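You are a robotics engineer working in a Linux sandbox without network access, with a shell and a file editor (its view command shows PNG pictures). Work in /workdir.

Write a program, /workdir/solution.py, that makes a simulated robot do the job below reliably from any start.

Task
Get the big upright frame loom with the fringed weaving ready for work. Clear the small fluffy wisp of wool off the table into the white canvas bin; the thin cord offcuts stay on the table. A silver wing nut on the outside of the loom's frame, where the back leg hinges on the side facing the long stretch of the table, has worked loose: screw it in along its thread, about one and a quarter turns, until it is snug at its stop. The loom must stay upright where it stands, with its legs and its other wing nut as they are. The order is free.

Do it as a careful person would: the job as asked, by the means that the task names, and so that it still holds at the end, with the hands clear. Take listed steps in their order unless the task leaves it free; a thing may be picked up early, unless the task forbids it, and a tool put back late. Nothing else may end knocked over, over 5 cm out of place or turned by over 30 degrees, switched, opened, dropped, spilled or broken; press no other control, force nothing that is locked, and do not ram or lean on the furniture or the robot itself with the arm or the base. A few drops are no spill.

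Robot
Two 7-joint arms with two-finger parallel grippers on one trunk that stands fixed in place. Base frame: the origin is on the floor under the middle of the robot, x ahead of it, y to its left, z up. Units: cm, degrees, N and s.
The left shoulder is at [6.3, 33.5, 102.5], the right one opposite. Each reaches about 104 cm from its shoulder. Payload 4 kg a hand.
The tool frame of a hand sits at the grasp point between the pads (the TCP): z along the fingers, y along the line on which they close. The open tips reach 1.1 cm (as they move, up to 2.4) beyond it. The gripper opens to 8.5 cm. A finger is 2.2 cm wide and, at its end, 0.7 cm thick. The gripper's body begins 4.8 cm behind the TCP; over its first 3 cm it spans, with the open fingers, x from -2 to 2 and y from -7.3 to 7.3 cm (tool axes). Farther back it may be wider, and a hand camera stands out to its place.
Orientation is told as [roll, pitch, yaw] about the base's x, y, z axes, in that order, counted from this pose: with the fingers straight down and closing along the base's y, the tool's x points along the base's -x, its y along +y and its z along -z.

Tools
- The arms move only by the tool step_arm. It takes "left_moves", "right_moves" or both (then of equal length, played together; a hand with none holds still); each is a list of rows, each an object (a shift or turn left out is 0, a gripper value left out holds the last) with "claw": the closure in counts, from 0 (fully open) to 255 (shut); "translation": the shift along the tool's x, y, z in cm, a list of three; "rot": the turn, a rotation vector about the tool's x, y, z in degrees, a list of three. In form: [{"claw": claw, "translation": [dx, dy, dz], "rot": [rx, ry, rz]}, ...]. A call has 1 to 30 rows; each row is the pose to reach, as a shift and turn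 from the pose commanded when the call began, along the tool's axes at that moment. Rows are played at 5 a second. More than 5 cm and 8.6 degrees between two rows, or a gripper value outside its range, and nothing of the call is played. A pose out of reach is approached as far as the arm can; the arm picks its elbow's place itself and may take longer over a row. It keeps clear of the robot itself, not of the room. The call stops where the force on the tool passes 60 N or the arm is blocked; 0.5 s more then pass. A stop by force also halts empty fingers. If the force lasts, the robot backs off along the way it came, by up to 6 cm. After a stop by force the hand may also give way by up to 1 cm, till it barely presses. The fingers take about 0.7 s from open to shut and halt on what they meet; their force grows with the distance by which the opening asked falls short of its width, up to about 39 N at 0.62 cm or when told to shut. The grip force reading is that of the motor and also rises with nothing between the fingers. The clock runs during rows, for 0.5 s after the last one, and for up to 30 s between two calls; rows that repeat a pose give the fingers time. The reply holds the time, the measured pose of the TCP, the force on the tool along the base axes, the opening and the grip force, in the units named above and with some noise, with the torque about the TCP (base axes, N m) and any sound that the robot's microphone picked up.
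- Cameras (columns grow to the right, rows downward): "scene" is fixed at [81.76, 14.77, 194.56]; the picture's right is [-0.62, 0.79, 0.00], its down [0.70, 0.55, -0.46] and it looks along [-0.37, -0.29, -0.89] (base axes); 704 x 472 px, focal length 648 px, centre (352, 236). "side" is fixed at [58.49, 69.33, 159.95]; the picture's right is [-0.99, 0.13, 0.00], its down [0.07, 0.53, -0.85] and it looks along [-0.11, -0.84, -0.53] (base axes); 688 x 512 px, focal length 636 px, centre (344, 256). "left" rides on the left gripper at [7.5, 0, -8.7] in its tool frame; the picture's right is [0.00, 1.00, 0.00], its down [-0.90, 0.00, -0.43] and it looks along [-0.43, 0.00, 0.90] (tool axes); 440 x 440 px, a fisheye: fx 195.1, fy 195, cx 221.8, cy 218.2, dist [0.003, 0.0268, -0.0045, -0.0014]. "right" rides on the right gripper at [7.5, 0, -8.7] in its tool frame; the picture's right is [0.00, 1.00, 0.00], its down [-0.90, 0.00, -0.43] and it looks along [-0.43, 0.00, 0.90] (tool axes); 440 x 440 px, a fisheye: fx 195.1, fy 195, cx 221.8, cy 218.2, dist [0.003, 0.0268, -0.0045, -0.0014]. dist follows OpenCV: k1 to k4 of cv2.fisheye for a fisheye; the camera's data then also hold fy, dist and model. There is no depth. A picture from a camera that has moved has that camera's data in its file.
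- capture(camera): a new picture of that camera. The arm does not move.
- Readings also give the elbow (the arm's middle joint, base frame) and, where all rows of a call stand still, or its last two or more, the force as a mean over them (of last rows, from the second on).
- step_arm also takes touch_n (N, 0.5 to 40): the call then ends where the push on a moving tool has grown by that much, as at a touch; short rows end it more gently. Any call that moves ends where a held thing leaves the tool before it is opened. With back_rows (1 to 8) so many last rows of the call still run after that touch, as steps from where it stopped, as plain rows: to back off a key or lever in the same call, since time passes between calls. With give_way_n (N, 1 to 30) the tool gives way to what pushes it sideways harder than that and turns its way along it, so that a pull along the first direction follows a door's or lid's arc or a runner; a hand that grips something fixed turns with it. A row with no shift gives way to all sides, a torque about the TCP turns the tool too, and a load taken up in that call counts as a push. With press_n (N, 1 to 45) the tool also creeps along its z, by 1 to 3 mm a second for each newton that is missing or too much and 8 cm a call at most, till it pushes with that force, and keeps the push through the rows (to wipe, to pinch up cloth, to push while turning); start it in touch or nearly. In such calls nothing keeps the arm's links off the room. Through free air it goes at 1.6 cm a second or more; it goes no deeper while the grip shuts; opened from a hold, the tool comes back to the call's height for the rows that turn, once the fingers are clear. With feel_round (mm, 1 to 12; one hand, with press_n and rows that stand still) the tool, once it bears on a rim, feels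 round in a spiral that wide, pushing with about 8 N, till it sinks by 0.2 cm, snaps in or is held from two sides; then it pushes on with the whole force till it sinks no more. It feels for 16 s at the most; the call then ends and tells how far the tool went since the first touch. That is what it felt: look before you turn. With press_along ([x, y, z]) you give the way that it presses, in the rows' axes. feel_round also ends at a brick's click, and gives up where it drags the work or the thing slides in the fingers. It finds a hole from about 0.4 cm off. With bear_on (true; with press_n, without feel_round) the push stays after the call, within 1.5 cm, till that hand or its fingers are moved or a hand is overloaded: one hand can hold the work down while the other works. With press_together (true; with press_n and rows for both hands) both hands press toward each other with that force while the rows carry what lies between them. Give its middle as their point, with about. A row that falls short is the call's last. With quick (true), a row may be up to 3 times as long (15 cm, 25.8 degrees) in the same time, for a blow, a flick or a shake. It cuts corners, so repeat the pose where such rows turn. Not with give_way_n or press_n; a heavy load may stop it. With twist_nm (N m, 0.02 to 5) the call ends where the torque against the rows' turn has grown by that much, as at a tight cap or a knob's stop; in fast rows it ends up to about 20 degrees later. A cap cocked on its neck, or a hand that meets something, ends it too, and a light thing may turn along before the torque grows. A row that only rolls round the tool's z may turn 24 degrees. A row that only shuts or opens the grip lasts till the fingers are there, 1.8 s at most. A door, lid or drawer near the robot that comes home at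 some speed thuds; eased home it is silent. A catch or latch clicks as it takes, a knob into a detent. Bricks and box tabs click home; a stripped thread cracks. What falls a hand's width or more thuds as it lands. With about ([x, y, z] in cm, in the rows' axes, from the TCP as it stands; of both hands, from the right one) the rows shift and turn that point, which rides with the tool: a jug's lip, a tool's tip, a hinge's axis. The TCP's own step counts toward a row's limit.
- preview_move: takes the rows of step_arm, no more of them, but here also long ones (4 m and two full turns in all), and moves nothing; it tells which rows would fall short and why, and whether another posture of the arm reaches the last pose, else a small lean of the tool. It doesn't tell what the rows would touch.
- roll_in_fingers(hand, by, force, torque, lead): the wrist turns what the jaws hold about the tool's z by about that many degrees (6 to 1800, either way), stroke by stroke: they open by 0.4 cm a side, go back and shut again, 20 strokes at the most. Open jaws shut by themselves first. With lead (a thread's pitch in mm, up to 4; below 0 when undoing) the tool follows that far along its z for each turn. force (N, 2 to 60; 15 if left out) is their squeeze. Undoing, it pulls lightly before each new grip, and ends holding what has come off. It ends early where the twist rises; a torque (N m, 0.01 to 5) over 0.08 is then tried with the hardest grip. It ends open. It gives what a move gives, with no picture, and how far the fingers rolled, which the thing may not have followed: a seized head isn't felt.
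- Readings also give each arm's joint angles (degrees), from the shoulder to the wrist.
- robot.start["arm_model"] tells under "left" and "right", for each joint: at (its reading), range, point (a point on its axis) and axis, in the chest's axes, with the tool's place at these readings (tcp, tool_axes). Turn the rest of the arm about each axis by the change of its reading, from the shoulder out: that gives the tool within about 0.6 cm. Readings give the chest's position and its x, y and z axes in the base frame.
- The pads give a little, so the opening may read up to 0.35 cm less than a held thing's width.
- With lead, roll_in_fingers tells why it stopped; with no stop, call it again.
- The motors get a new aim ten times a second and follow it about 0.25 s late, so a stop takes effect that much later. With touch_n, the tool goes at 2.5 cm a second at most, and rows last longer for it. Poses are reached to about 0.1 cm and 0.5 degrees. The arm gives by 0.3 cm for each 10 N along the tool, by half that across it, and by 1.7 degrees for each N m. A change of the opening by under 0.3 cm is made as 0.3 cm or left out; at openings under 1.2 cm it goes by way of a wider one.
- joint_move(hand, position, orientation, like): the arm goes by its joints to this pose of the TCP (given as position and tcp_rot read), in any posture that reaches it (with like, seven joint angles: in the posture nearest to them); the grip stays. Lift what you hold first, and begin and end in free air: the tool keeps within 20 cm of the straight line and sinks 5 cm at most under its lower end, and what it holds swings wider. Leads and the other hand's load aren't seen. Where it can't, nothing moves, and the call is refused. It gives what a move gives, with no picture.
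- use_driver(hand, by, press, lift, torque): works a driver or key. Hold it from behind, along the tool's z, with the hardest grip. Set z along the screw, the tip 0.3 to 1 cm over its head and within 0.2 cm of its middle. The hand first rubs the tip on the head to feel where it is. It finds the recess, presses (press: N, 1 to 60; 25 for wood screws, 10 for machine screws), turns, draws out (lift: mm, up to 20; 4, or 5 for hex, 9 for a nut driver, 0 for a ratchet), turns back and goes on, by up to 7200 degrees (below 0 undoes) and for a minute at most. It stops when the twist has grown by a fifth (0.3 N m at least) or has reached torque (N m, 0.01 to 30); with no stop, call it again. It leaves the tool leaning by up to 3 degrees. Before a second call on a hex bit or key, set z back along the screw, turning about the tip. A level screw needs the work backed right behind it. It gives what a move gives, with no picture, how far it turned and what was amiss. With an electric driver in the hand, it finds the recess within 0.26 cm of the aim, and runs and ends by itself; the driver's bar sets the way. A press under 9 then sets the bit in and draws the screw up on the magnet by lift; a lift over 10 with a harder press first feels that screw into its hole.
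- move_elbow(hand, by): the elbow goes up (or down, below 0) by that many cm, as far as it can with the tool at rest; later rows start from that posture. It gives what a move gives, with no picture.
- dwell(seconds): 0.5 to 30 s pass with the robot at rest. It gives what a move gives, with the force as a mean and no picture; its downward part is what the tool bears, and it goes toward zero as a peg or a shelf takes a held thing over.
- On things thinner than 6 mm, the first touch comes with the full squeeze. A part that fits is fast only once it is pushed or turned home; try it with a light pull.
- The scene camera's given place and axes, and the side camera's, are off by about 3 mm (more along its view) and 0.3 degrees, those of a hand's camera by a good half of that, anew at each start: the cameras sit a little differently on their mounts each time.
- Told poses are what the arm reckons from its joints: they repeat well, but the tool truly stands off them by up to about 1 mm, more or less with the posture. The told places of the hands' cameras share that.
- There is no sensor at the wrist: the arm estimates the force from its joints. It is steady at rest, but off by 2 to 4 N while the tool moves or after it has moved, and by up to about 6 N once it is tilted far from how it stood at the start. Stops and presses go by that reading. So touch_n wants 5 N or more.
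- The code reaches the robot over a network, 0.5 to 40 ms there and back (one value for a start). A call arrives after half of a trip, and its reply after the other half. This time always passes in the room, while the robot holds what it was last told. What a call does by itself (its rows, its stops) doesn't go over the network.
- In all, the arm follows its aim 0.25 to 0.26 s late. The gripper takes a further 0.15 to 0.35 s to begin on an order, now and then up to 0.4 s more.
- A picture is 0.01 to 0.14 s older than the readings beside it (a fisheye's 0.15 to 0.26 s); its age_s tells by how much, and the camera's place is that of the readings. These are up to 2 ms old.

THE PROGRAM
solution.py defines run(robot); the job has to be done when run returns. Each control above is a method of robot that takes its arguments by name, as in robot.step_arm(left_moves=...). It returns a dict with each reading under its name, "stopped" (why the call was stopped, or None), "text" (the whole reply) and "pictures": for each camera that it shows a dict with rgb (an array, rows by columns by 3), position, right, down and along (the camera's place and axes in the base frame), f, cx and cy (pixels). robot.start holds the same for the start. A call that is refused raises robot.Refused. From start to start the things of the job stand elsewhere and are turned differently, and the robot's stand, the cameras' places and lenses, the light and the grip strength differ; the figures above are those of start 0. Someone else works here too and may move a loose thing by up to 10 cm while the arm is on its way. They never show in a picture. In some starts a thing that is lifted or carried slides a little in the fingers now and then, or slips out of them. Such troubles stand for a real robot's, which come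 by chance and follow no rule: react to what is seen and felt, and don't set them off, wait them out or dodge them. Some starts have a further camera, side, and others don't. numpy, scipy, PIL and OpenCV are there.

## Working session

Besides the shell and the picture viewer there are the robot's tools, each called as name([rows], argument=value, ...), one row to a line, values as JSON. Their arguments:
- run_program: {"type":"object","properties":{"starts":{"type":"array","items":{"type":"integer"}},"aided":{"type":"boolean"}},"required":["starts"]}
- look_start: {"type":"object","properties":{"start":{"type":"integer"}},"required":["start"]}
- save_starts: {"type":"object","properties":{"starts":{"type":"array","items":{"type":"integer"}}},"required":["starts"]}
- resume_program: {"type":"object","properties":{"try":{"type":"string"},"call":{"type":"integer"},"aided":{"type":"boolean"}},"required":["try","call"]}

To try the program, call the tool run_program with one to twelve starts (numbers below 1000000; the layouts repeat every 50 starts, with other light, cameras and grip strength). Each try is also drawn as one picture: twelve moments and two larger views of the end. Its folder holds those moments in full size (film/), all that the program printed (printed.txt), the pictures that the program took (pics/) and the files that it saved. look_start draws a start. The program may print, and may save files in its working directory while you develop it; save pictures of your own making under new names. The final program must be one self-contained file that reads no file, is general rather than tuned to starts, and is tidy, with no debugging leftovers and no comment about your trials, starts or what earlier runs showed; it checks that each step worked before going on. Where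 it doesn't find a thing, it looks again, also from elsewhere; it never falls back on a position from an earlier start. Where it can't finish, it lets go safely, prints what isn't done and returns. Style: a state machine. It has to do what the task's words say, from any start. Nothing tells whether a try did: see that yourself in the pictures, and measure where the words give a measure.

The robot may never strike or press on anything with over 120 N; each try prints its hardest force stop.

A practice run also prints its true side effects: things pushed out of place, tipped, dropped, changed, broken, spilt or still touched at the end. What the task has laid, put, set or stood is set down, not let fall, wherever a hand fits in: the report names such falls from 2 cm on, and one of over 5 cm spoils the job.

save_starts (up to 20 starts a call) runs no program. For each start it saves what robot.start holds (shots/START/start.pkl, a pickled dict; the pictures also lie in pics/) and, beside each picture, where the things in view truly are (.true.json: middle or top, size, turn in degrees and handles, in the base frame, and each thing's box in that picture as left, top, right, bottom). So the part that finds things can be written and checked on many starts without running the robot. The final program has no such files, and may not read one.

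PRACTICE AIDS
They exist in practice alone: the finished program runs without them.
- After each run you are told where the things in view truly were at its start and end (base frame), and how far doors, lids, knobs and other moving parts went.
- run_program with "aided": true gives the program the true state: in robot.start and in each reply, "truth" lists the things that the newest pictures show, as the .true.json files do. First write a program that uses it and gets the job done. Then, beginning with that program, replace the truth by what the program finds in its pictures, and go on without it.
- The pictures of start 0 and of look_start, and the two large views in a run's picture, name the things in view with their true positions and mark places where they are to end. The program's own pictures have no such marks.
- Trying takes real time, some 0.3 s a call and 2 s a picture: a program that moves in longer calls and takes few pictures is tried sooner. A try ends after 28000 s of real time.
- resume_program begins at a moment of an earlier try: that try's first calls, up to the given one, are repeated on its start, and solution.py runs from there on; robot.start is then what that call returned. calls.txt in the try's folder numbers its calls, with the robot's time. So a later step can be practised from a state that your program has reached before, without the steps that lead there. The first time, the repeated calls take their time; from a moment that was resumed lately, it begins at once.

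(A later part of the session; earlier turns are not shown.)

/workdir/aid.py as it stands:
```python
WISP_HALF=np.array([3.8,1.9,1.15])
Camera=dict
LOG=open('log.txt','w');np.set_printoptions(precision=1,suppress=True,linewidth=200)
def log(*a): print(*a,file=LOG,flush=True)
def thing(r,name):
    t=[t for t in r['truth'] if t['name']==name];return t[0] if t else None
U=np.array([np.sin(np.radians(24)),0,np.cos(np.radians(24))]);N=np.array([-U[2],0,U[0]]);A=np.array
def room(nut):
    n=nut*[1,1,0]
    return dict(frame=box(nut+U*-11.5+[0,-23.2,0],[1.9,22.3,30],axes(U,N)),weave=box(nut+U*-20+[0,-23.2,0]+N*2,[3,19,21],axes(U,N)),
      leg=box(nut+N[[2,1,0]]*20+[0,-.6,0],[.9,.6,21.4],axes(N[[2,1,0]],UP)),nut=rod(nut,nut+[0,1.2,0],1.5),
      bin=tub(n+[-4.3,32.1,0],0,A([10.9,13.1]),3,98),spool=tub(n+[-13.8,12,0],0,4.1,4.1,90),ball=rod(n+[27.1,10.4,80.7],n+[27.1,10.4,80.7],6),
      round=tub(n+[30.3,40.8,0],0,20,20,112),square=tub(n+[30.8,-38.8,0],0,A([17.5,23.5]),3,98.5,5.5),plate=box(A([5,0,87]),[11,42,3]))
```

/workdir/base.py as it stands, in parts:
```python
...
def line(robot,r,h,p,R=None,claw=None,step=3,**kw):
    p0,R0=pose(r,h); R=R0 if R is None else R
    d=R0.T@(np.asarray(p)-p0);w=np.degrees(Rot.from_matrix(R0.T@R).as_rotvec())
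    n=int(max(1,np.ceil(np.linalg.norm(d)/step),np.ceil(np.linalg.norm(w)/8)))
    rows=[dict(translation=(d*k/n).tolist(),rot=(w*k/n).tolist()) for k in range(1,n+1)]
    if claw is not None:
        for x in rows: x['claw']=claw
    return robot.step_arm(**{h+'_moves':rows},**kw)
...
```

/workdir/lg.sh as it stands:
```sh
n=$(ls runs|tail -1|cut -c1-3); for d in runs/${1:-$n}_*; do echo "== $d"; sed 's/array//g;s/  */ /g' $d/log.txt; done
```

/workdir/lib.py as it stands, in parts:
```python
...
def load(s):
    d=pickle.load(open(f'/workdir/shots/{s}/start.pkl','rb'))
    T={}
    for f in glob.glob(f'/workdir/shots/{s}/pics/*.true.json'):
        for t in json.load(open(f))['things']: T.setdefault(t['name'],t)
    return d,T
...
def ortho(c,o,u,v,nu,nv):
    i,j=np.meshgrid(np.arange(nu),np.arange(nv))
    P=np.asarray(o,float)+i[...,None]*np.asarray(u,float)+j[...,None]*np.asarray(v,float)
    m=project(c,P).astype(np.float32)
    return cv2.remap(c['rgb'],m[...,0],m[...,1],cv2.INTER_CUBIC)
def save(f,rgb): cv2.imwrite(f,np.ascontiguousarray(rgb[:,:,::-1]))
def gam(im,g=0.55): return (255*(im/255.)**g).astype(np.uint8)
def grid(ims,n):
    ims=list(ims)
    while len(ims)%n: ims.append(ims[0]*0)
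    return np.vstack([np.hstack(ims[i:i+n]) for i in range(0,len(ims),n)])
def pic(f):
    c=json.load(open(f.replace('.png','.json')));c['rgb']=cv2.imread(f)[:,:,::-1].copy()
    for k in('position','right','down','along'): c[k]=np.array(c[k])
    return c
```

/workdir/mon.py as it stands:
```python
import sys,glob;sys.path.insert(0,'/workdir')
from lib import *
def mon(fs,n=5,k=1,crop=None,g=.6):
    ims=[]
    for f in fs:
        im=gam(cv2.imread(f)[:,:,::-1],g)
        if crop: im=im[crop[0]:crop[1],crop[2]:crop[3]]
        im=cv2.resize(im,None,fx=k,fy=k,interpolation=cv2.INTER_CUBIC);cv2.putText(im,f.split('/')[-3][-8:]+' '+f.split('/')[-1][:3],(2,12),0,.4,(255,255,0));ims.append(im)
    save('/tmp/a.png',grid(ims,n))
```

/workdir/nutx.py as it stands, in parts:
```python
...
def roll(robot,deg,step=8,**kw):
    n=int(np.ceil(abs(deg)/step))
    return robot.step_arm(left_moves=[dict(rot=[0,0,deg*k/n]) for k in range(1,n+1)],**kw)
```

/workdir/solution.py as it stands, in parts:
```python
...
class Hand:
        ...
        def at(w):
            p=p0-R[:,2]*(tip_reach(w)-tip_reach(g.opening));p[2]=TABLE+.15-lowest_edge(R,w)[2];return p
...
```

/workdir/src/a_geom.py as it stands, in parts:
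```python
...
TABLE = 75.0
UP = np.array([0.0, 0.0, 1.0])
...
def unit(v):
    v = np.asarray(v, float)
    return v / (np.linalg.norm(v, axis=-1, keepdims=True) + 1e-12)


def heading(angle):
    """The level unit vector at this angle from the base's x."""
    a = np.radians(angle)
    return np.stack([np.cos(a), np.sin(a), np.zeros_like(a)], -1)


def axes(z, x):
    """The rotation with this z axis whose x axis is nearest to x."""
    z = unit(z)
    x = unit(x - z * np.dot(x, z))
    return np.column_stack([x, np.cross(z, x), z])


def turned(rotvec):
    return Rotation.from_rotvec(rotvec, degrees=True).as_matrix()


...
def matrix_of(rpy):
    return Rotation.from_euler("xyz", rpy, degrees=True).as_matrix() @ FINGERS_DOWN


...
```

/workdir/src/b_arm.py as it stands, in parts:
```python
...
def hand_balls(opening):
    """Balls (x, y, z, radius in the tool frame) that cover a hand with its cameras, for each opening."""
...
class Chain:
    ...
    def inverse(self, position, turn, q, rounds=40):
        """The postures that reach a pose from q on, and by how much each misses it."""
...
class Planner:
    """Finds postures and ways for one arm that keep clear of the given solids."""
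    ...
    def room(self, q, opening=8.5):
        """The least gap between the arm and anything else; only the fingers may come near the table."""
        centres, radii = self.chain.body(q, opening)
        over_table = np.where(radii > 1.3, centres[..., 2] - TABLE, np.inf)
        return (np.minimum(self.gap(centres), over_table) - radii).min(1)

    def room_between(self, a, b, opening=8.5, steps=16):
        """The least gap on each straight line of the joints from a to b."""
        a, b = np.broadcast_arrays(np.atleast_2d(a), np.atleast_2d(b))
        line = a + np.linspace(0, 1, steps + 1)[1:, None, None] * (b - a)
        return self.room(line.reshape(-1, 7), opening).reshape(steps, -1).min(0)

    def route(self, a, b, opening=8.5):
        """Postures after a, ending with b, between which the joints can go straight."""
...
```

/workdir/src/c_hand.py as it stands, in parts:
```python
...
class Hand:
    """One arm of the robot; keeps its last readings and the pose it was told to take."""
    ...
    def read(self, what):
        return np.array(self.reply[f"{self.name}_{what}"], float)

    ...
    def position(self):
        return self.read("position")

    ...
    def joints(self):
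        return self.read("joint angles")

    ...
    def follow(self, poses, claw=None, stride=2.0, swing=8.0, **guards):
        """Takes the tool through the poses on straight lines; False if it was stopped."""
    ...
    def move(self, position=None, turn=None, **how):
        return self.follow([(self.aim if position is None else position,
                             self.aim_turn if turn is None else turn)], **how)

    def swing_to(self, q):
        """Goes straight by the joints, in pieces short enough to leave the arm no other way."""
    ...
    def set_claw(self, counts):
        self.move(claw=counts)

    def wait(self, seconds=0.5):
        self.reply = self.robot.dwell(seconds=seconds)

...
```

```bash
cd /workdir; cat > src/d_camera.py <<'E'


# ---------------------------------------------------------------- seeing

class Camera:
    """One picture with the place and the lens it was taken with."""

    def __init__(self, picture):
        self.rgb = picture["rgb"]
        self.position = np.array(picture["position"], float)
        self.axes = np.array([picture[name] for name in ("right", "down", "along")], float)
        self.focal = np.array([picture["f"], picture.get("fy", picture["f"])])
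        self.centre = np.array([picture["cx"], picture["cy"]])
        self.fisheye = picture.get("model") == "fisheye"
        self.bend = np.r_[picture["dist"][::-1], 1.0] if self.fisheye else None
        self.free = np.ones(self.rgb.shape[:2], np.uint8)
        if self.fisheye:
            self.free = cv2.circle(0 * self.free, tuple(map(int, self.centre)), int(1.08 * self.focal[0]), 1, -1)

    def project(self, points):
        seen = (points - self.position) @ self.axes.T
        if self.fisheye:
            aside = np.hypot(seen[..., 0], seen[..., 1]) + 1e-9
            angle = np.arctan2(aside, seen[..., 2])
            scale = angle * np.polyval(self.bend, angle ** 2) / aside
        else:
            scale = 1 / np.maximum(seen[..., 2], 1e-3)
        return self.centre + self.focal * seen[..., :2] * scale[..., None]

    def hide(self, centres, radii):
        """Leaves out the parts of the picture that these balls cover."""
        for centre, radius in zip(centres, radii):
            sight = centre - self.position
            if np.linalg.norm(sight) > 1.3 * radius and sight @ self.axes[2] > 0:
                ring = heading(np.arange(0, 360, 30)) @ axes(sight, self.axes[0]).T
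                outline = np.clip(self.project(centre + radius * ring), -5000, 5000)
                cv2.fillPoly(self.free, [outline.astype(np.int32)], 0)

    def shade(self, weights, blur):
        """The logarithm of a mix of the colours, which shadows only shift; not a number where nothing is seen."""
        mix = cv2.GaussianBlur(self.rgb.astype(np.float32) @ np.float32(weights), (0, 0), blur)
        return np.where(self.free > 0, np.log(mix + 6), np.nan).astype(np.float32)

    def sample(self, layer, points):
        """A layer's values at points that are given in rows and columns."""
        return cv2.remap(layer, self.project(points).astype(np.float32), None, cv2.INTER_LINEAR,
                         borderValue=(np.nan,) * 4)
E
python3 - <<'E'
import re
s=open('/workdir/aid.py').read().replace("Camera=dict\n","");open('/workdir/aid.py','w').write(s)
E
cat > /tmp/e.py <<'E'
def run(robot):
    r=robot.start;nut=A(thing(r,'left wing nut')['pivot']);n=nut*[1,1,0];S=room(nut)
    L,H=Hand(robot,'left'),Hand(robot,'right');Y=A([0,1.,0])
    import json;info=[]
    def shot(h,tag):
        h.wait();c=robot.capture(camera=h.name);t=thing(c,'left wing nut')
        info.append(dict(tag=tag,hand=h.name,tcp=h.position.tolist(),turn=h.turn.tolist(),w=h.opening,q=h.joints.tolist(),nut=t));json.dump(info,open('info.json','w'))
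        return t
    pr,pl=Planner(H.chain,list(S.values())),Planner(L.chain,list(S.values()))
    R=axes(-N,U);b=nut+U*10+[0,-44.2,0]+N*1.8
    q,e=H.chain.inverse(b+N*12,R,A([[-12,0.5,61,99,-68,71,92.]]));log('right',q,e,pr.room(q),pr.room_between(H.joints,q[0]))
    for x in pr.route(H.joints,q[0]): H.swing_to(x)
    shot(H,'bar12');H.move(b+N*5,claw=130);shot(H,'bar5')
    R0=axes(-Y,UP);at=lambda a:R0@turned(UP*a)
    q,e=L.chain.inverse(nut+Y*10,R0,A([[4,48,-28,84,-90,59,133.]]));log('left',q,e,pl.room(q),pl.room_between(L.joints,q[0]))
    for x in pl.route(L.joints,q[0]): L.swing_to(x)
    def views(tag):
        L.move(nut+Y*4,at(0),claw=0);shot(L,tag+'up');L.move(nut+Y*4-UP*6);shot(L,tag+'upaxis')
        L.follow([(nut+Y*5,at(0)),(nut+Y*5,at(-90)),(nut+Y*4,at(-180))],swing=8);shot(L,tag+'down');L.move(nut+Y*4+UP*6);shot(L,tag+'downaxis');L.move(nut+Y*5)
    shot(L,'far');views('a')
    ok=H.move(b+N*.7,stride=.4,touch_n=8);log('in',ok,H.position-b,H.read('wrist_force'));shot(H,'barin')
    H.set_claw(255);log('hold',H.opening,H.read('wrist_force'))
    L.move(turn=at(-156),claw=190);L.move(nut+Y*2.85,stride=.7);L.set_claw(255);log('grip',L.opening,L.read('wrist_force'))
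    turn=40+(int(abs(nut[0]*7+nut[1]*3+L.read('wrist_force')[0]*100))%100)
    L.move(turn=at(-156+turn));L.set_claw(160);L.move(nut+Y*5);L.move(turn=at(-10));views('b')
    H.set_claw(130);H.move(b+N*8);L.move(nut+Y*12)
E
cat src/a_geom.py src/b_arm.py src/c_hand.py src/d_camera.py aid.py /tmp/e.py > solution.py
```

```text
(no output)
```

run_program(starts=[1,24,55], aided=true)

```text
start 1: the program ran to its end; ended at 69 s after 55 calls; force stops 0; side effects: none; picture: runs/018_start1/film.png
truly, at the start (base frame, cm): wisp of wool middle [71.4, -27.3, 76.1], turned 49.0 degrees; left wing nut middle [51.4, -18.8, 112.8], turned to 450.0 degrees (shut 0.0, open 450.0); chunky yarn ball middle [47.2, 5.2, 91.8], turned -90.0 degrees; frame loom middle [46.8, -42.5, 102.8], turned -90.0 degrees; left loom leg middle [59.0, -19.9, 95.0], turned to 48.0 degrees (shut 0.0, open 80.0); canvas storage bin middle [47.1, 12.8, 86.5], turned -90.0 degrees; coil of white roving middle [46.6, 9.8, 82.5], turned -90.0 degrees; cotton warp spool middle [37.6, -7.3, 82.5], turned -90.0 degrees; cotton fringe cord middle [32.2, -28.1, 80.8]; cotton fringe cord middle [32.3, -29.0, 81.0]; cotton fringe cord middle [32.0, -26.3, 80.3]; cotton fringe cord middle [31.8, -24.3, 79.8]; cotton fringe cord middle [32.1, -31.1, 80.9]
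truly, at the end (base frame, cm): wisp of wool middle [71.4, -27.3, 76.1], turned 49.0 degrees; left wing nut middle [52.8, -19.1, 111.8], turned to 388.1 degrees (shut 0.0, open 450.0); right wing nut middle [52.1, -66.5, 111.8], turned to 120.0 degrees (shut 0.0, open 450.0); left loom leg middle [61.4, -20.3, 94.5], turned to 54.4 degrees (shut 0.0, open 80.0); chunky yarn ball middle [47.2, 5.2, 91.8], turned -90.0 degrees; frame loom middle [47.3, -42.7, 102.1], turned -91.0 degrees; cotton warp spool middle [37.6, -7.3, 82.5], turned -90.0 degrees; right loom leg middle [60.7, -65.5, 94.5], turned to 54.4 degrees (shut 0.0, open 80.0); coil of white roving middle [46.6, 9.8, 82.5], turned -90.0 degrees; canvas storage bin middle [47.1, 12.8, 86.5], turned -90.0 degrees; cord offcut middle [52.1, -10.4, 75.4]; cord offcut middle [54.1, -5.2, 75.4]; bundle of black silk middle [74.7, 17.9, 96.4], turned -110.0 degrees; cord offcut middle [48.8, -11.7, 75.4]; cord offcut middle [56.8, -6.5, 75.3]; cord offcut middle [59.1, -8.6, 75.5]
truly, parts that move: left wing nut turns from 0 (shut) to 450 (open) degrees: 450 at the start, 388.1 to 450 on the way, 388.1 at the end; left loom leg turns from 0 (shut) to 80 (open) degrees: 48 at the start, 48 to 54.4 on the way, 54.4 at the end; right loom leg turns from 0 (shut) to 80 (open) degrees: 48 at the start, 48 to 54.4 on the way, 54.4 at the end; right wing nut turns from 0 (shut) to 450 (open) degrees: 120 at the start, 120 to 120 on the way, 120 at the end

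start 24: the program ran to its end; ended at 77 s after 54 calls; force stops 0; side effects: none; picture: runs/018_start24/film.png
truly, at the start (base frame, cm): wisp of wool middle [83.8, -26.7, 76.1], turned 101.0 degrees; left wing nut middle [56.4, -18.8, 112.8], turned to 450.0 degrees (shut 0.0, open 450.0); chunky yarn ball middle [52.2, 5.2, 91.8], turned -90.0 degrees; frame loom middle [51.8, -42.5, 102.8], turned -90.0 degrees; cotton fringe cord middle [38.8, -48.0, 84.7]; canvas storage bin middle [52.1, 12.8, 86.5], turned -90.0 degrees; cotton fringe cord middle [37.2, -59.6, 81.0]; coil of white roving middle [51.6, 9.8, 82.5], turned -90.0 degrees; braided fringe cord middle [37.2, -55.6, 81.0]; braided fringe cord middle [37.2, -54.6, 81.0]; cotton fringe cord middle [37.9, -49.4, 82.1]; cotton fringe cord middle [37.1, -57.0, 80.6]; coiled fringe yarn middle [38.7, -43.9, 83.9]; cotton fringe cord middle [36.7, -58.7, 80.0]; braided fringe cord middle [38.0, -45.4, 82.5]; cotton warp spool middle [42.6, -7.3, 82.5], turned -90.0 degrees
truly, at the end (base frame, cm): wisp of wool middle [83.8, -26.7, 76.1], turned 101.0 degrees; left wing nut middle [57.4, -18.6, 112.1], turned to 322.5 degrees (shut 0.0, open 450.0); right wing nut middle [57.5, -66.1, 112.1], turned to 120.0 degrees (shut 0.0, open 450.0); left loom leg middle [65.8, -19.7, 94.6], turned to 52.7 degrees (shut 0.0, open 80.0); chunky yarn ball middle [52.2, 5.2, 91.8], turned -90.0 degrees; frame loom middle [52.4, -42.4, 102.3], turned -90.0 degrees; cotton warp spool middle [42.6, -7.3, 82.5], turned -90.0 degrees; right loom leg middle [65.9, -65.0, 94.6], turned to 52.7 degrees (shut 0.0, open 80.0); coil of white roving middle [51.6, 9.8, 82.5], turned -90.0 degrees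; canvas storage bin middle [52.1, 12.8, 86.5], turned -90.0 degrees; cord offcut middle [57.1, -10.5, 75.4]; cord offcut middle [59.1, -5.2, 75.4]; cord offcut middle [53.8, -11.7, 75.4]; cord offcut middle [61.8, -6.5, 75.3]; bundle of black silk middle [79.7, 17.9, 96.4], turned -110.0 degrees; cord offcut middle [64.1, -8.6, 75.5]
truly, parts that move: left wing nut turns from 0 (shut) to 450 (open) degrees: 450 at the start, 322.5 to 450 on the way, 322.5 at the end; right loom leg turns from 0 (shut) to 80 (open) degrees: 48 at the start, 48 to 53.5 on the way, 52.7 at the end; right wing nut turns from 0 (shut) to 450 (open) degrees: 120 at the start, 120 to 120 on the way, 120 at the end; left loom leg turns from 0 (shut) to 80 (open) degrees: 48 at the start, 45.1 to 53.5 on the way, 52.7 at the end

start 55: the program ran to its end; ended at 67 s after 55 calls; force stops 0; side effects: none; picture: runs/018_start55/film.png
truly, at the start (base frame, cm): wisp of wool middle [94.2, -9.2, 76.1], turned -120.0 degrees; left wing nut middle [56.4, -18.8, 112.8], turned to 450.0 degrees (shut 0.0, open 450.0); frame loom middle [51.8, -42.5, 102.8], turned -90.0 degrees; chunky yarn ball middle [52.2, 5.2, 91.8], turned -90.0 degrees; left loom leg middle [64.0, -19.9, 95.0], turned to 48.0 degrees (shut 0.0, open 80.0); cotton fringe cord middle [37.2, -28.1, 80.8]; cotton warp spool middle [42.6, -7.3, 82.5], turned -90.0 degrees; cotton fringe cord middle [37.3, -29.0, 81.0]; cotton fringe cord middle [37.0, -26.3, 80.3]; canvas storage bin middle [52.1, 12.8, 86.5], turned -90.0 degrees; cotton fringe cord middle [36.8, -24.3, 79.8]; cotton fringe cord middle [37.1, -31.1, 80.9]
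truly, at the end (base frame, cm): wisp of wool middle [94.2, -9.2, 76.1], turned -120.0 degrees; left wing nut middle [57.3, -18.4, 112.0], turned to 311.1 degrees (shut 0.0, open 450.0); right wing nut middle [57.3, -65.8, 112.0], turned to 120.0 degrees (shut 0.0, open 450.0); left loom leg middle [65.7, -19.4, 94.6], turned to 53.1 degrees (shut 0.0, open 80.0); chunky yarn ball middle [52.2, 5.2, 91.8], turned -90.0 degrees; cotton warp spool middle [42.6, -7.3, 82.5], turned -90.0 degrees; frame loom middle [52.2, -42.1, 102.3], turned -90.0 degrees; right loom leg middle [65.7, -64.7, 94.6], turned to 53.1 degrees (shut 0.0, open 80.0); coil of white roving middle [51.6, 9.8, 82.5], turned -90.0 degrees; canvas storage bin middle [52.1, 12.8, 86.5], turned -90.0 degrees; cord offcut middle [57.1, -10.5, 75.4]; cord offcut middle [59.1, -5.2, 75.4]; cord offcut middle [53.8, -11.7, 75.4]; bundle of black silk middle [79.7, 17.9, 96.4], turned -110.0 degrees; cord offcut middle [61.8, -6.5, 75.3]; cord offcut middle [64.1, -8.6, 75.5]
truly, parts that move: left wing nut turns from 0 (shut) to 450 (open) degrees: 450 at the start, 311.1 to 450 on the way, 311.1 at the end; left loom leg turns from 0 (shut) to 80 (open) degrees: 48 at the start, 46.3 to 53.1 on the way, 53.1 at the end; right loom leg turns from 0 (shut) to 80 (open) degrees: 48 at the start, 48 to 53.1 on the way, 53.1 at the end; right wing nut turns from 0 (shut) to 450 (open) degrees: 120 at the start, 120 to 120 on the way, 120 at the end
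```

```bash
cd /workdir; bash lg.sh 018; python3 - <<'E'
import json,glob
from mon import *
for d in sorted(glob.glob('runs/018_*')):
    print(d,[(i['tag'],i['nut'] and (i['nut']['pivot'],i['nut']['now'])) for i in json.load(open(d+'/info.json'))])
fs=[]
for d in sorted(glob.glob('runs/018_*')): fs+=sorted(glob.glob(d+'/pics/0*_right.png'))[1:]
mon(fs,3,1.2,g=.8)
E
```

```text
== runs/018_start1
right [[-12.6 -1.3 61.5 98.8 -66.1 72.1 91.1]] [0.] [10.7] [2.4]
left [[ -4.7 41.3 -29.2 99.3 -91. 64.2 140.1]] [0.] [5.1] [4.1]
in True [-0.6 0. 0.3] [ 0.5 -0.1 2.5]
hold 0.0 [2.6 1.3 0.7]
grip 0.19 [3.2 2.7 1.7]
== runs/018_start24
right [[-10.5 3.1 59.7 96.3 -70. 69.1 89.5]] [0.] [10.7] [8.7]
left [[ -3.3 45.5 -27.1 88.9 -86.9 65.3 133.2]] [0.] [5.2] [3.9]
in False [-1.5 -0. 0.7] [-0.4 0.9 -0.8]
hold 0.0 [-0.4 0.9 -0.9]
grip 0.2 [ 3.5 -0.7 2.8]
== runs/018_start55
right [[-10.5 3.1 59.7 96.3 -69.9 69. 89.4]] [0.] [10.7] [3.9]
left [[ -3.4 45.5 -27.1 89. -86.9 65.3 133.3]] [0.] [5.2] [4.6]
in False [-1.5 0. 0.7] [ 1.2 0.5 -2.5]
hold 0.0 [ 0.8 0.5 -2.6]
grip 0.82 [2.6 3.2 1.5]
runs/018_start1 [('bar12', ([51.4, -19.3, 112.8], 450.0)), ('bar5', ([51.4, -19.3, 112.8], 450.0)), ('far', ([51.4, -19.3, 112.8], 450.0)), ('aup', ([51.4, -19.3, 112.8], 450.0)), ('aupaxis', ([51.4, -19.3, 112.8], 450.0)), ('adown', ([51.4, -19.3, 112.8], 450.0)), ('adownaxis', ([51.4, -19.3, 112.8], 450.0)), ('barin', ([52.8, -19.4, 112.0], 450.0)), ('bup', ([52.8, -19.6, 111.8], 388.1)), ('bupaxis', ([52.8, -19.6, 111.8], 388.1)), ('bdown', ([52.8, -19.6, 111.8], 388.1)), ('bdownaxis', ([52.8, -19.6, 111.8], 388.1))]
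runs/018_start24 [('bar12', ([56.4, -19.3, 112.8], 450.0)), ('bar5', ([56.4, -19.3, 112.8], 450.0)), ('far', ([56.4, -19.3, 112.8], 450.0)), ('aup', ([56.4, -19.3, 112.8], 450.0)), ('aupaxis', ([56.4, -19.3, 112.8], 450.0)), ('adown', ([56.4, -19.3, 112.8], 450.0)), ('adownaxis', ([56.4, -19.3, 112.8], 450.0)), ('barin', ([57.9, -19.4, 112.1], 450.0)), ('bup', ([57.4, -19.1, 112.1], 322.5)), ('bupaxis', ([57.4, -19.1, 112.1], 322.5)), ('bdown', ([57.4, -19.1, 112.1], 322.5)), ('bdownaxis', ([57.4, -19.1, 112.1], 322.5))]
runs/018_start55 [('bar12', ([56.4, -19.3, 112.8], 450.0)), ('bar5', ([56.4, -19.3, 112.8], 450.0)), ('far', ([56.4, -19.3, 112.8], 450.0)), ('aup', ([56.4, -19.3, 112.8], 450.0)), ('aupaxis', ([56.4, -19.3, 112.8], 450.0)), ('adown', ([56.4, -19.3, 112.8], 450.0)), ('adownaxis', ([56.4, -19.3, 112.8], 450.0)), ('barin', ([57.3, -19.3, 112.1], 450.0)), ('bup', ([57.3, -18.9, 112.0], 311.1)), ('bupaxis', ([57.3, -18.9, 112.0], 311.1)), ('bdown', ([57.3, -18.9, 112.0], 311.1)), ('bdownaxis', ([57.3, -18.9, 112.0], 311.1))]
```

View /tmp/a.png

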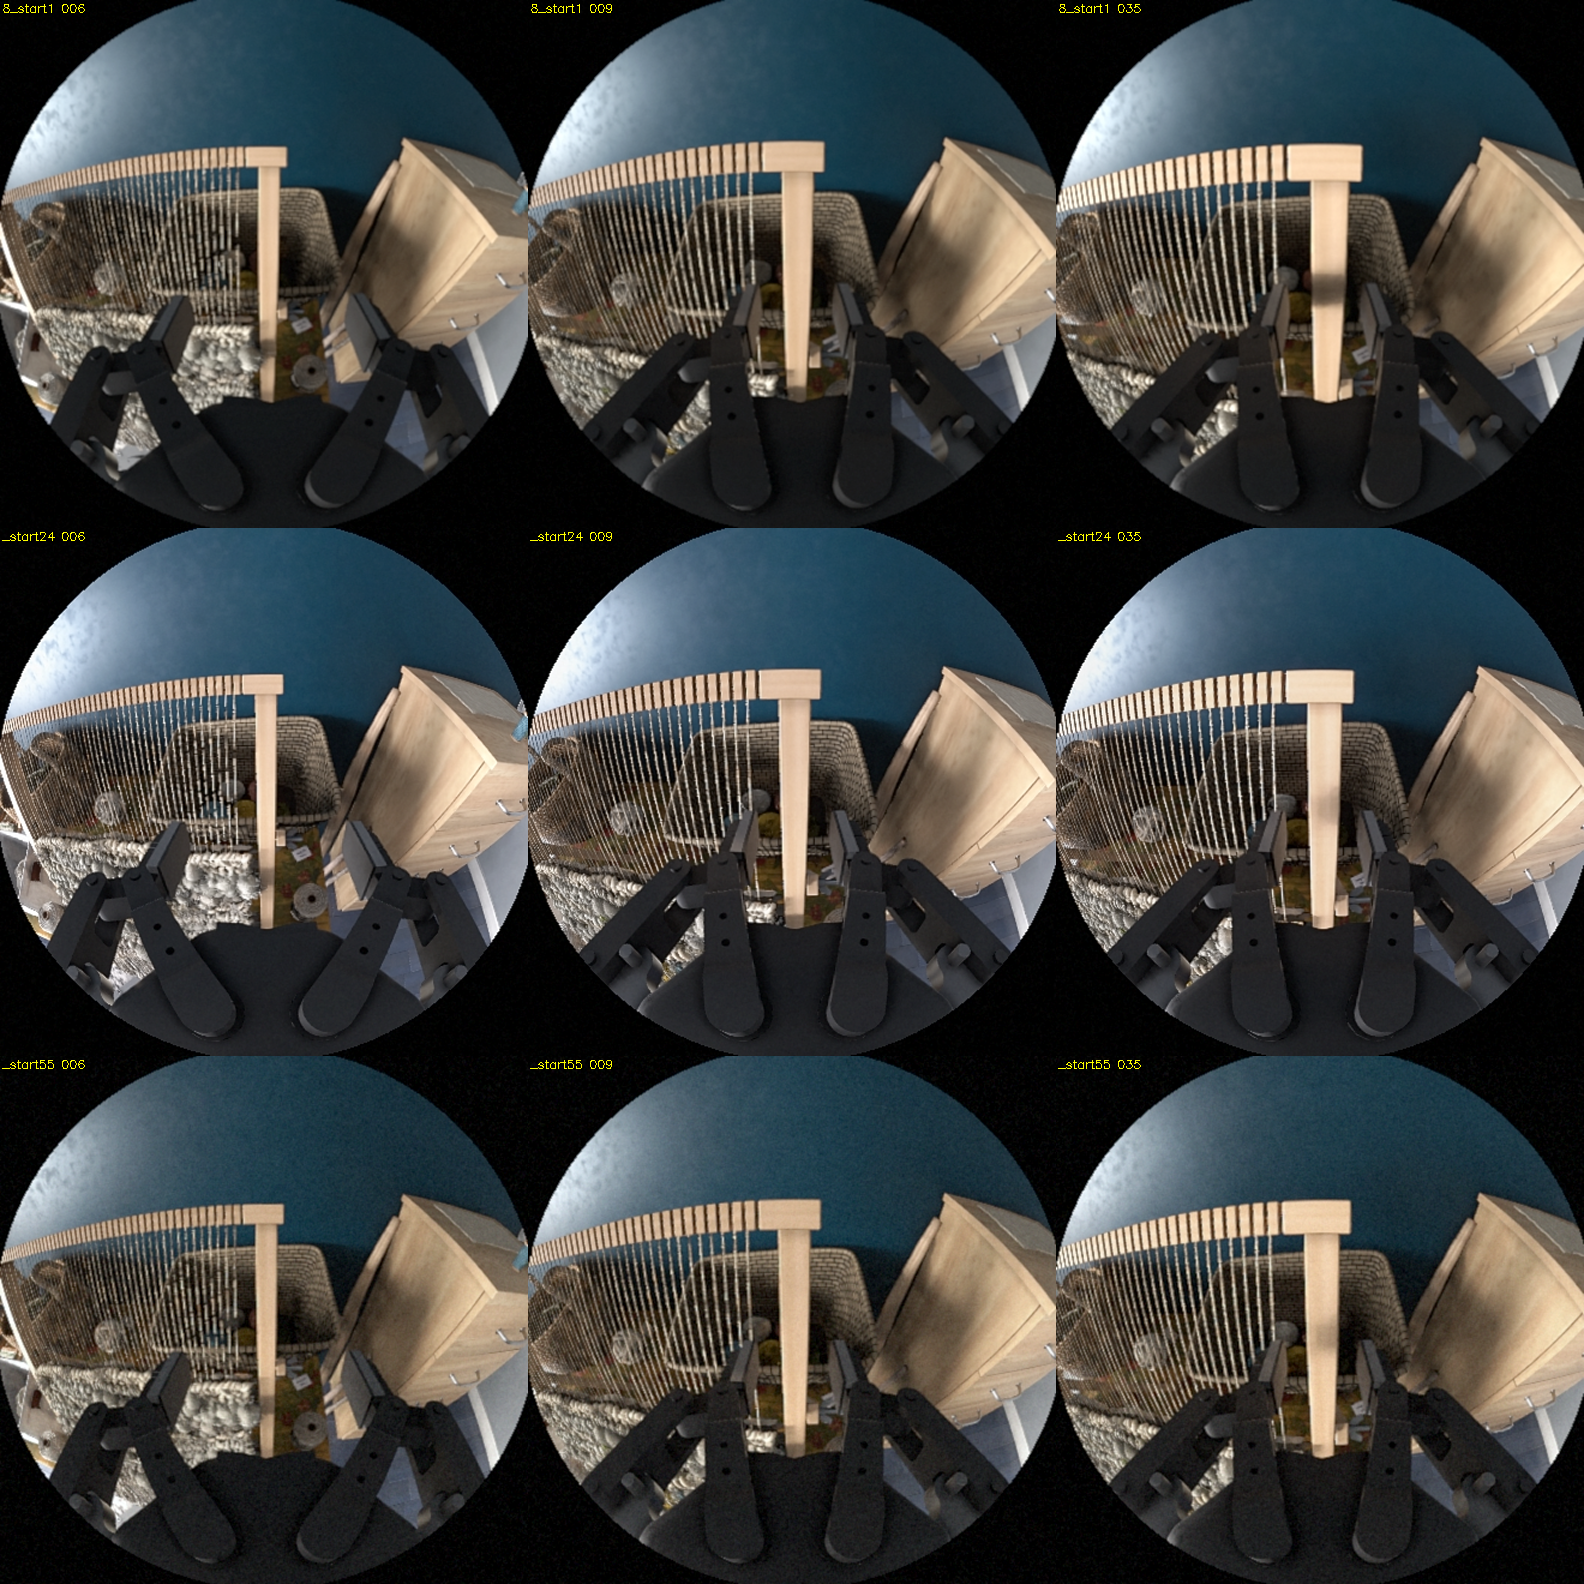

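```bash
cd /workdir; cat > nutd.py <<'E'
import json,glob
from lib import *
def views(d,hand):
    info=[i for i in json.load(open(d+'/info.json')) if i['hand']==hand];fs=sorted(glob.glob(d+f'/pics/0*_{hand}.png'))[1:]
    return [(i,pic(f)) for i,f in zip(info,fs)]
E
python3 - <<'E'
from nutd import *
ims=[]
for d in sorted(glob.glob('runs/018_*')):
    for i,c in views(d,'left'):
        p=np.array(i['nut']['pivot'])+[0,1,0];k=.028
        im=ortho(c,p+[3,0,3],[-k,0,0],[0,0,-k],214,214);cv2.drawMarker(im,(107,107),(0,255,0),0,8);cv2.putText(im,i['tag'],(2,12),0,.4,(255,255,0));ims.append(im)
save('/tmp/a.png',grid(ims,9))
E
```

```text
(no output)
```

View /tmp/a.png

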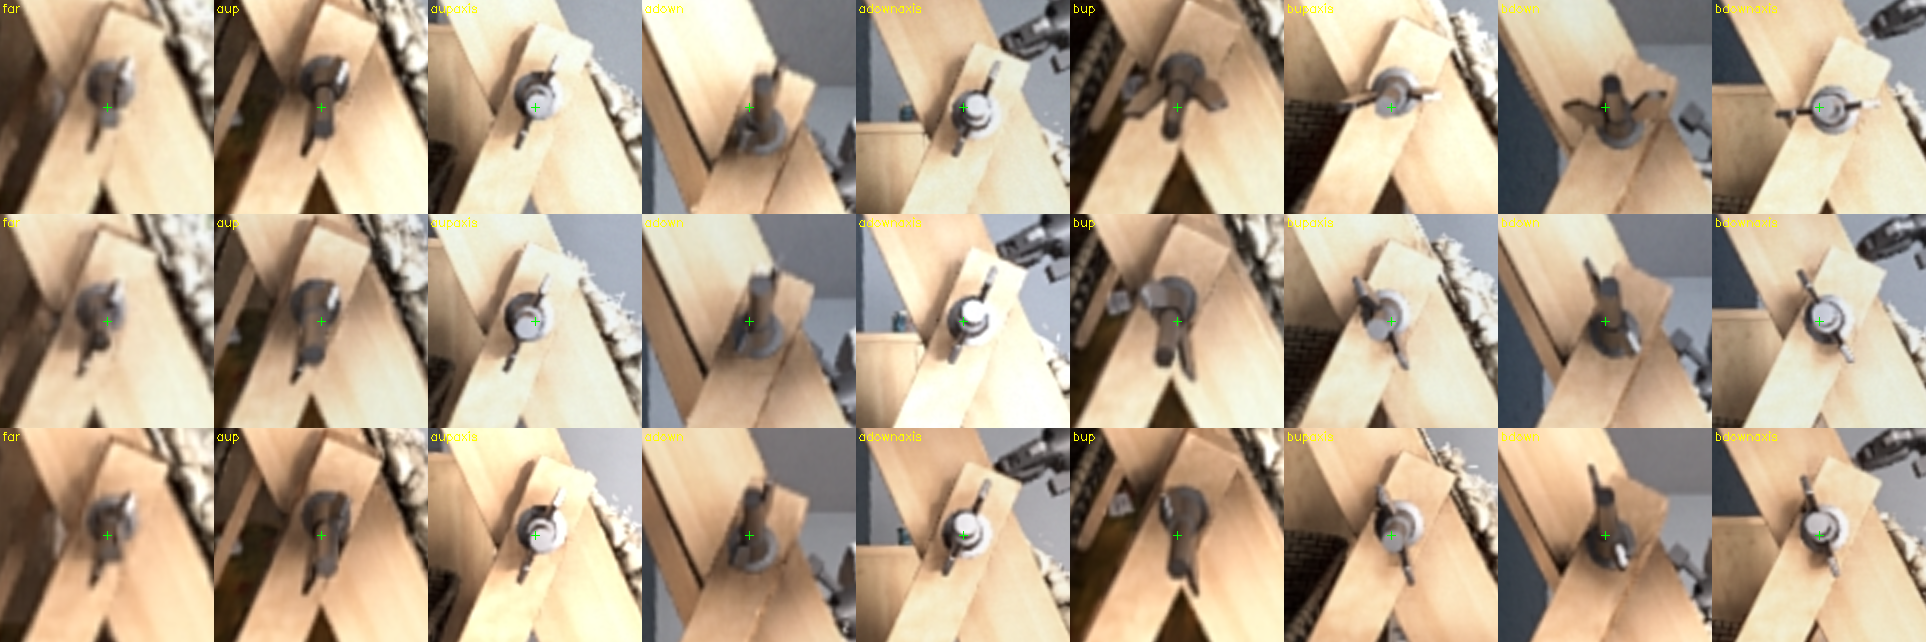

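```bash
cd /workdir; cat > src/e_shapes.py <<'E'


@dataclass
class Place:
    """Where a thing stands on the table, and how well the pictures bear that out."""
    middle: np.ndarray
    yaw: float
    match: float = 0.0

    def way(self, vector):
        return turned(UP * self.yaw) @ vector

    def spot(self, point):
        return self.middle + self.way(point)


def edge(a, b, count, round_by=0.0, square_by=np.zeros((2, 3))):
    """Samples of one side of a bar, which is thickened by a radius or by two half axes.

    A row holds a point, the tangent, the radius and the half axes. The bar's outside lies toward
    the cross product of the tangent and the line of sight.
    """
    points = np.linspace(a, b, count)
    return np.c_[points, np.tile(np.r_[unit(points[1] - points[0]), round_by, np.ravel(square_by)], (count, 1))]


def bar(a, b, count, **thickness):
    return np.vstack([edge(a, b, count, **thickness), edge(b, a, count, **thickness)])


def hoop(half, corner, height, count, round_by=0.0, inward=False):
    """Samples of the outer, or else the inner, side of a level rim that is a rounded rectangle."""
    outward = heading(np.arange(0.5, 360))
    fine = corner * outward + np.sign(outward) * np.r_[np.broadcast_to(half, 2) - corner, 0] + height * UP
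    length = np.r_[0, np.cumsum(np.linalg.norm(np.roll(fine, -1, 0) - fine, axis=1))]
    index = np.interp((np.arange(count) + 0.5) / count * length[-1], length, np.arange(361))
    points = fine[index.astype(int)] + (index % 1)[:, None] * (np.roll(fine, -1, 0) - fine)[index.astype(int)]
    tangents = np.cross(heading(index + 0.5), UP) * (-1 if inward else 1)
    return np.c_[points, tangents, np.full(count, round_by), np.zeros((count, 6))]


def contrast(camera, layer, outline, poses, reach):
    """For each pose (x, y, yaw) and sample: how much brighter it is just inside the outline than just outside."""
    turn = turned(UP * poses[:, 2:]).transpose(0, 2, 1).astype(np.float32)
    points, tangents, wide, deep = (outline[:, i:i + 3].astype(np.float32) @ turn for i in (0, 3, 7, 10))
    points[..., :2] += poses[:, None, :2]
    outward = unit(np.cross(tangents, points - camera.position))
    radius = outline[:, 6] + np.abs(np.sum(outward * wide, -1)) + np.abs(np.sum(outward * deep, -1))
    inside, outside = (camera.sample(layer, points + (radius + step)[..., None] * outward) for step in (-reach, reach))
    return np.tanh((inside - outside) / 0.6)


def fit(cameras, outline, colours, xs, ys, yaws, reach=0.6):
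    """The place at which an outline matches the pictures best, searched over a grid and then refined."""
    layers = [camera.shade(colours, 0.8) for camera in cameras]
    dice = np.random.default_rng(0)

    def contrasts(poses, reach):
        return np.hstack([contrast(camera, layer, outline, poses, reach) for camera, layer in zip(cameras, layers)])

    def best(poses, reach, count):
        parts = np.array_split(poses, len(poses) // 2000 + 1)
        merit = np.concatenate([np.nansum(contrasts(part, reach), 1) for part in parts])
        return poses[np.argsort(-merit)[:count]]

    poses = best(np.stack(np.meshgrid(xs, ys, yaws), -1).reshape(-1, 3), reach, 20)
    spread = np.array([np.ptp(values[:2]) for values in (xs, ys, yaws)], float)
    for narrow in (0.6, 0.4, 0.25, 0.15, 0.1, 0.06):
        tries = poses + narrow * spread * dice.normal(size=(12, len(poses), 3))
        poses = best(np.vstack([poses, *tries]), reach * min(1, 0.45 + narrow), 20)
    x, y, yaw = poses[0]
    found = contrasts(poses[:1], reach)
    return Place(np.array([x, y, 0]), yaw, np.nansum(found) / max(np.isfinite(found).sum(), len(outline) / 2))
E
cat > t_see.py <<'E'
import sys,time
from lib import load,save,gam,grid,pic
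for f in('a_geom','b_arm','d_camera','e_shapes'): exec(open(f'/workdir/src/{f}.py').read())
np.set_printoptions(precision=2,suppress=True,linewidth=170);A=np.array
def hide_hand(cam,tcp,turn,w):
    b=hand_balls(np.array(w));b=b[b[:,2]>-9];cam.hide(tcp+b[:,:3]@turn.T,b[:,3])
def cams(d,names=('scene','side','left','right')):
    o=[]
    for k in names:
        c=Camera(d['pictures'][k])
        if c.fisheye: hide_hand(c,A(d[k+'_position']),matrix_of(d[k+'_tcp_rot']),d[k+'_width'])
        o.append(c)
    return o
def draw(c,outs,g=.7):
    im=gam(c.rgb,g).copy();im[c.free==0]//=2
    for o,p in outs:
        T=turned(UP*p.yaw);P=o[:,:3]@T.T+p.middle;n=unit(np.cross(o[:,3:6]@T.T,P-c.position));r=o[:,6]+np.abs((n*(o[:,7:10]@T.T)).sum(1))+np.abs((n*(o[:,10:]@T.T)).sum(1))
        for a,b in zip(c.project(P+r[:,None]*n),c.project(P+(r[:,None]+.7)*n)):
            if np.abs(a).max()<2000: cv2.line(im,tuple((a*8).astype(int).tolist()),tuple((b*8).astype(int).tolist()),(0,255,255),1,cv2.LINE_AA,3)
    return im
E
cat > src/f_things.py <<'E'


# ---------------------------------------------------------------- the things of the job

LEAN = np.array([np.sin(np.radians(24)), 0, np.cos(np.radians(24))])
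FRONT = np.array([-LEAN[2], 0, LEAN[0]])
LEFT = np.array([0.0, 1.0, 0.0])
HINGE = 112.8 * UP
GREY, BLUE = (0.4, 0.4, 0.2), (0.0, 0.0, 1.0)


def on_loom(up, left, front=0.0):
    """A point of the loom, from its left wing nut along the frame, sideways and out of the frame's plane."""
    return HINGE + up * LEAN + left * LEFT + front * FRONT


LOOM = np.vstack([
    bar(on_loom(0, -0.6) + [1.8, 0, -4], [15.9, -0.6, TABLE + 1], 10, square_by=[0.6 * LEFT, 0.9 * FRONT[::-1] * [1, 1, -1]]),
    edge(on_loom(-38, -2.2), on_loom(16, -2.2), 14, square_by=[LEFT, 1.8 * FRONT]),
    edge(on_loom(17.75, -1.5), on_loom(17.75, -44), 10, square_by=[0.75 * LEAN, 1.9 * FRONT])])
BIN = hoop([10.3, 12.5], 3.5, 97.6, 40, round_by=0.5, inward=True)
BALL = hoop(0.01, 0.01, 80.7, 24, round_by=5.7)
SPOOL = np.vstack([hoop(0.01, 0.01, 88.0, 16, round_by=4.3), hoop(0.9, 0.9, 90.0, 8, inward=True)])
ROUND = hoop(18.6, 18.6, 100.5, 48, round_by=1.0, inward=True)
SQUARE = hoop([17.0, 23.0], 4.0, 98.0, 56, round_by=0.6, inward=True)
E
cat > /tmp/q.py <<'E'
import sys;sys.path.insert(0,'/workdir')
from t_see import *
exec(open('src/f_things.py').read())
ims=[]
for s in (14,24):
    d,T=load(s);n=A(T['left wing nut']['pivot'])*[1,1,0]
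    outs=[(o,Place(n+p,0)) for o,p in((LOOM,[0,0,0]),(BIN,[-4.3,32.1,0]),(BALL,[27.1,10.4,0]),(SPOOL,[-13.8,12,0]),(ROUND,[30.3,40.8,0]),(SQUARE,[30.8,-38.8,0]))]
    for c in cams(d,('scene','side','left')):
        im=np.zeros((512,640,3),np.uint8);x=draw(c,outs)[:512,:640];im[:x.shape[0],:x.shape[1]]=x;ims.append(im)
save('/tmp/a.png',grid(ims,3))
E
python3 /tmp/q.py
```

```text
(no output)
```

View /tmp/a.png

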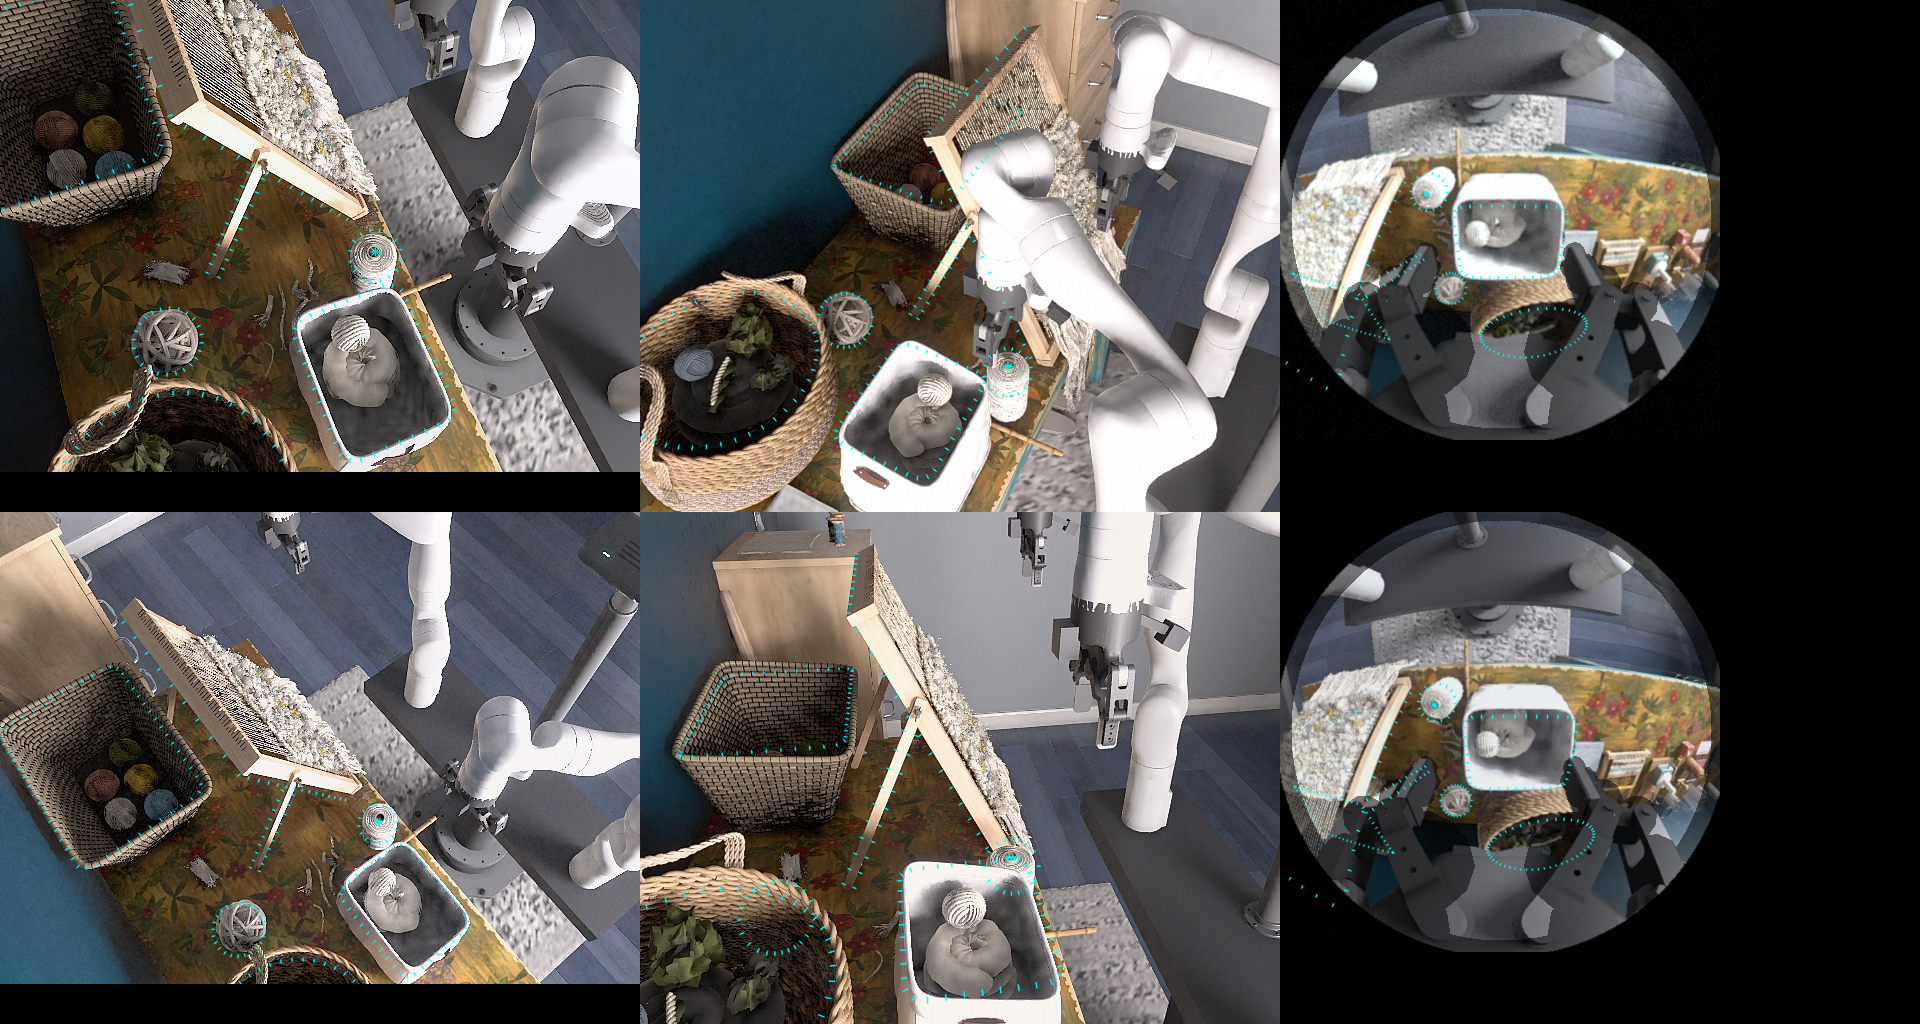

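```bash
cd /workdir; sed -i 's/b=b\[b\[:,2\]>-9\]/b=b[(b[:,2]>-14)\&(b[:,0]<3)]/' t_see.py; cat > /tmp/q.py <<'E'
import sys;sys.path.insert(0,'/workdir')
from t_see import *
exec(open('src/f_things.py').read())
D=[]
for s in range(0,40,2):
    d,T=load(s);n=A(T['left wing nut']['pivot'])*[1,1,0];D+=[(n,c) for c in cams(d)]
def tune(name,make,p0,col,reach=.5):
    Ls=[c.shade(col,.8) for n,c in D]
    def f(p): return -np.nanmean([contrast(c,L,make(p[2:]),A([[n[0]+p[0],n[1]+p[1],0]]),reach) for (n,c),L in zip(D,Ls)])
    p0=A(p0,float);r=optimize.minimize(f,p0,method='Nelder-Mead',options=dict(initial_simplex=np.vstack([p0,p0+.6*np.eye(len(p0))]),xatol=.03,fatol=1e-4,maxfev=300));print(name,r.x,-f(p0),-r.fun,flush=True)
tune('bin',lambda p:hoop(p[:2],p[2],p[3],40,round_by=p[4],inward=True),[-4.3,32.1,10.3,12.5,3.5,97.6,.5],BLUE)
tune('ball',lambda p:hoop(.01,.01,p[0],24,round_by=p[1]),[27.1,10.4,80.7,5.7],BLUE)
tune('spool',lambda p:np.vstack([hoop(0.01, 0.01, p[0], 16, round_by=p[1]), hoop(p[2], p[2], 90.0, 8, inward=True)]),[-13.8,12,88,4.3,.9],BLUE)
tune('round',lambda p:hoop(p[:2],min(p[:2]),p[2],48,round_by=p[3],inward=True),[30.3,40.8,18.6,18.6,100.5,1],GREY,.8)
tune('square',lambda p:hoop(p[:2],p[2],p[3],56,round_by=p[4],inward=True),[30.8,-38.8,17,23,4,98,.6],GREY,.8)
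tune('square out',lambda p:hoop(p[:2],p[2],p[3],56,round_by=p[4]),[30.8,-38.8,17,23,4,98,.6],BLUE,.8)
tune('loom',lambda p:LOOM,[0,0],GREY)
E
time python3 /tmp/q.py
```

```text
bin [-2.65 32.02 12.38 10.59  3.08 96.94 -0.19] -0.30031812 0.2063991129398346
ball [26.96 10.15 80.96  6.08] 0.5429817 0.6419054865837097
spool [-13.96  11.84  87.23   4.36   0.82] 0.61460227 0.6468451619148254
round [29.49 41.19 18.28 19.42 99.32  1.78] 0.3794115 0.5930448770523071
square [ 29.91 -39.54  16.51  23.46   6.05  96.95   0.56] 0.36274672 0.4528639018535614
square out [ 30.38 -39.49  16.35  23.91   4.5   97.65   2.03] -0.12115006 0.21531696617603302
loom [-0.23 -0.07] 0.56731904 0.5913867354393005
real	0m24.089s
user	0m23.809s
sys	0m0.433s
```

```bash
cd /workdir; cat > /tmp/q.py <<'E'
import sys;sys.path.insert(0,'/workdir')
from t_see import *
from lib import ortho
exec(open('src/f_things.py').read())
ims=[]
for s in (14,17):
    d,T=load(s);n=A(T['left wing nut']['pivot'])*[1,1,0]
    for k in('scene','side','left','right'):
        c=d['pictures'][k];im=ortho(c,n+[-4.3+18,32.1+18,97.6],[0,-.1,0],[-.1,0,0],360,360)
        for p in BIN: cv2.circle(im,(int(180-p[1]*10),int(180-p[0]*10)),1,(255,0,0),-1)
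        ims.append(im)
save('/tmp/a.png',grid(ims,4))
E
python3 /tmp/q.py
```

```text
(no output)
```

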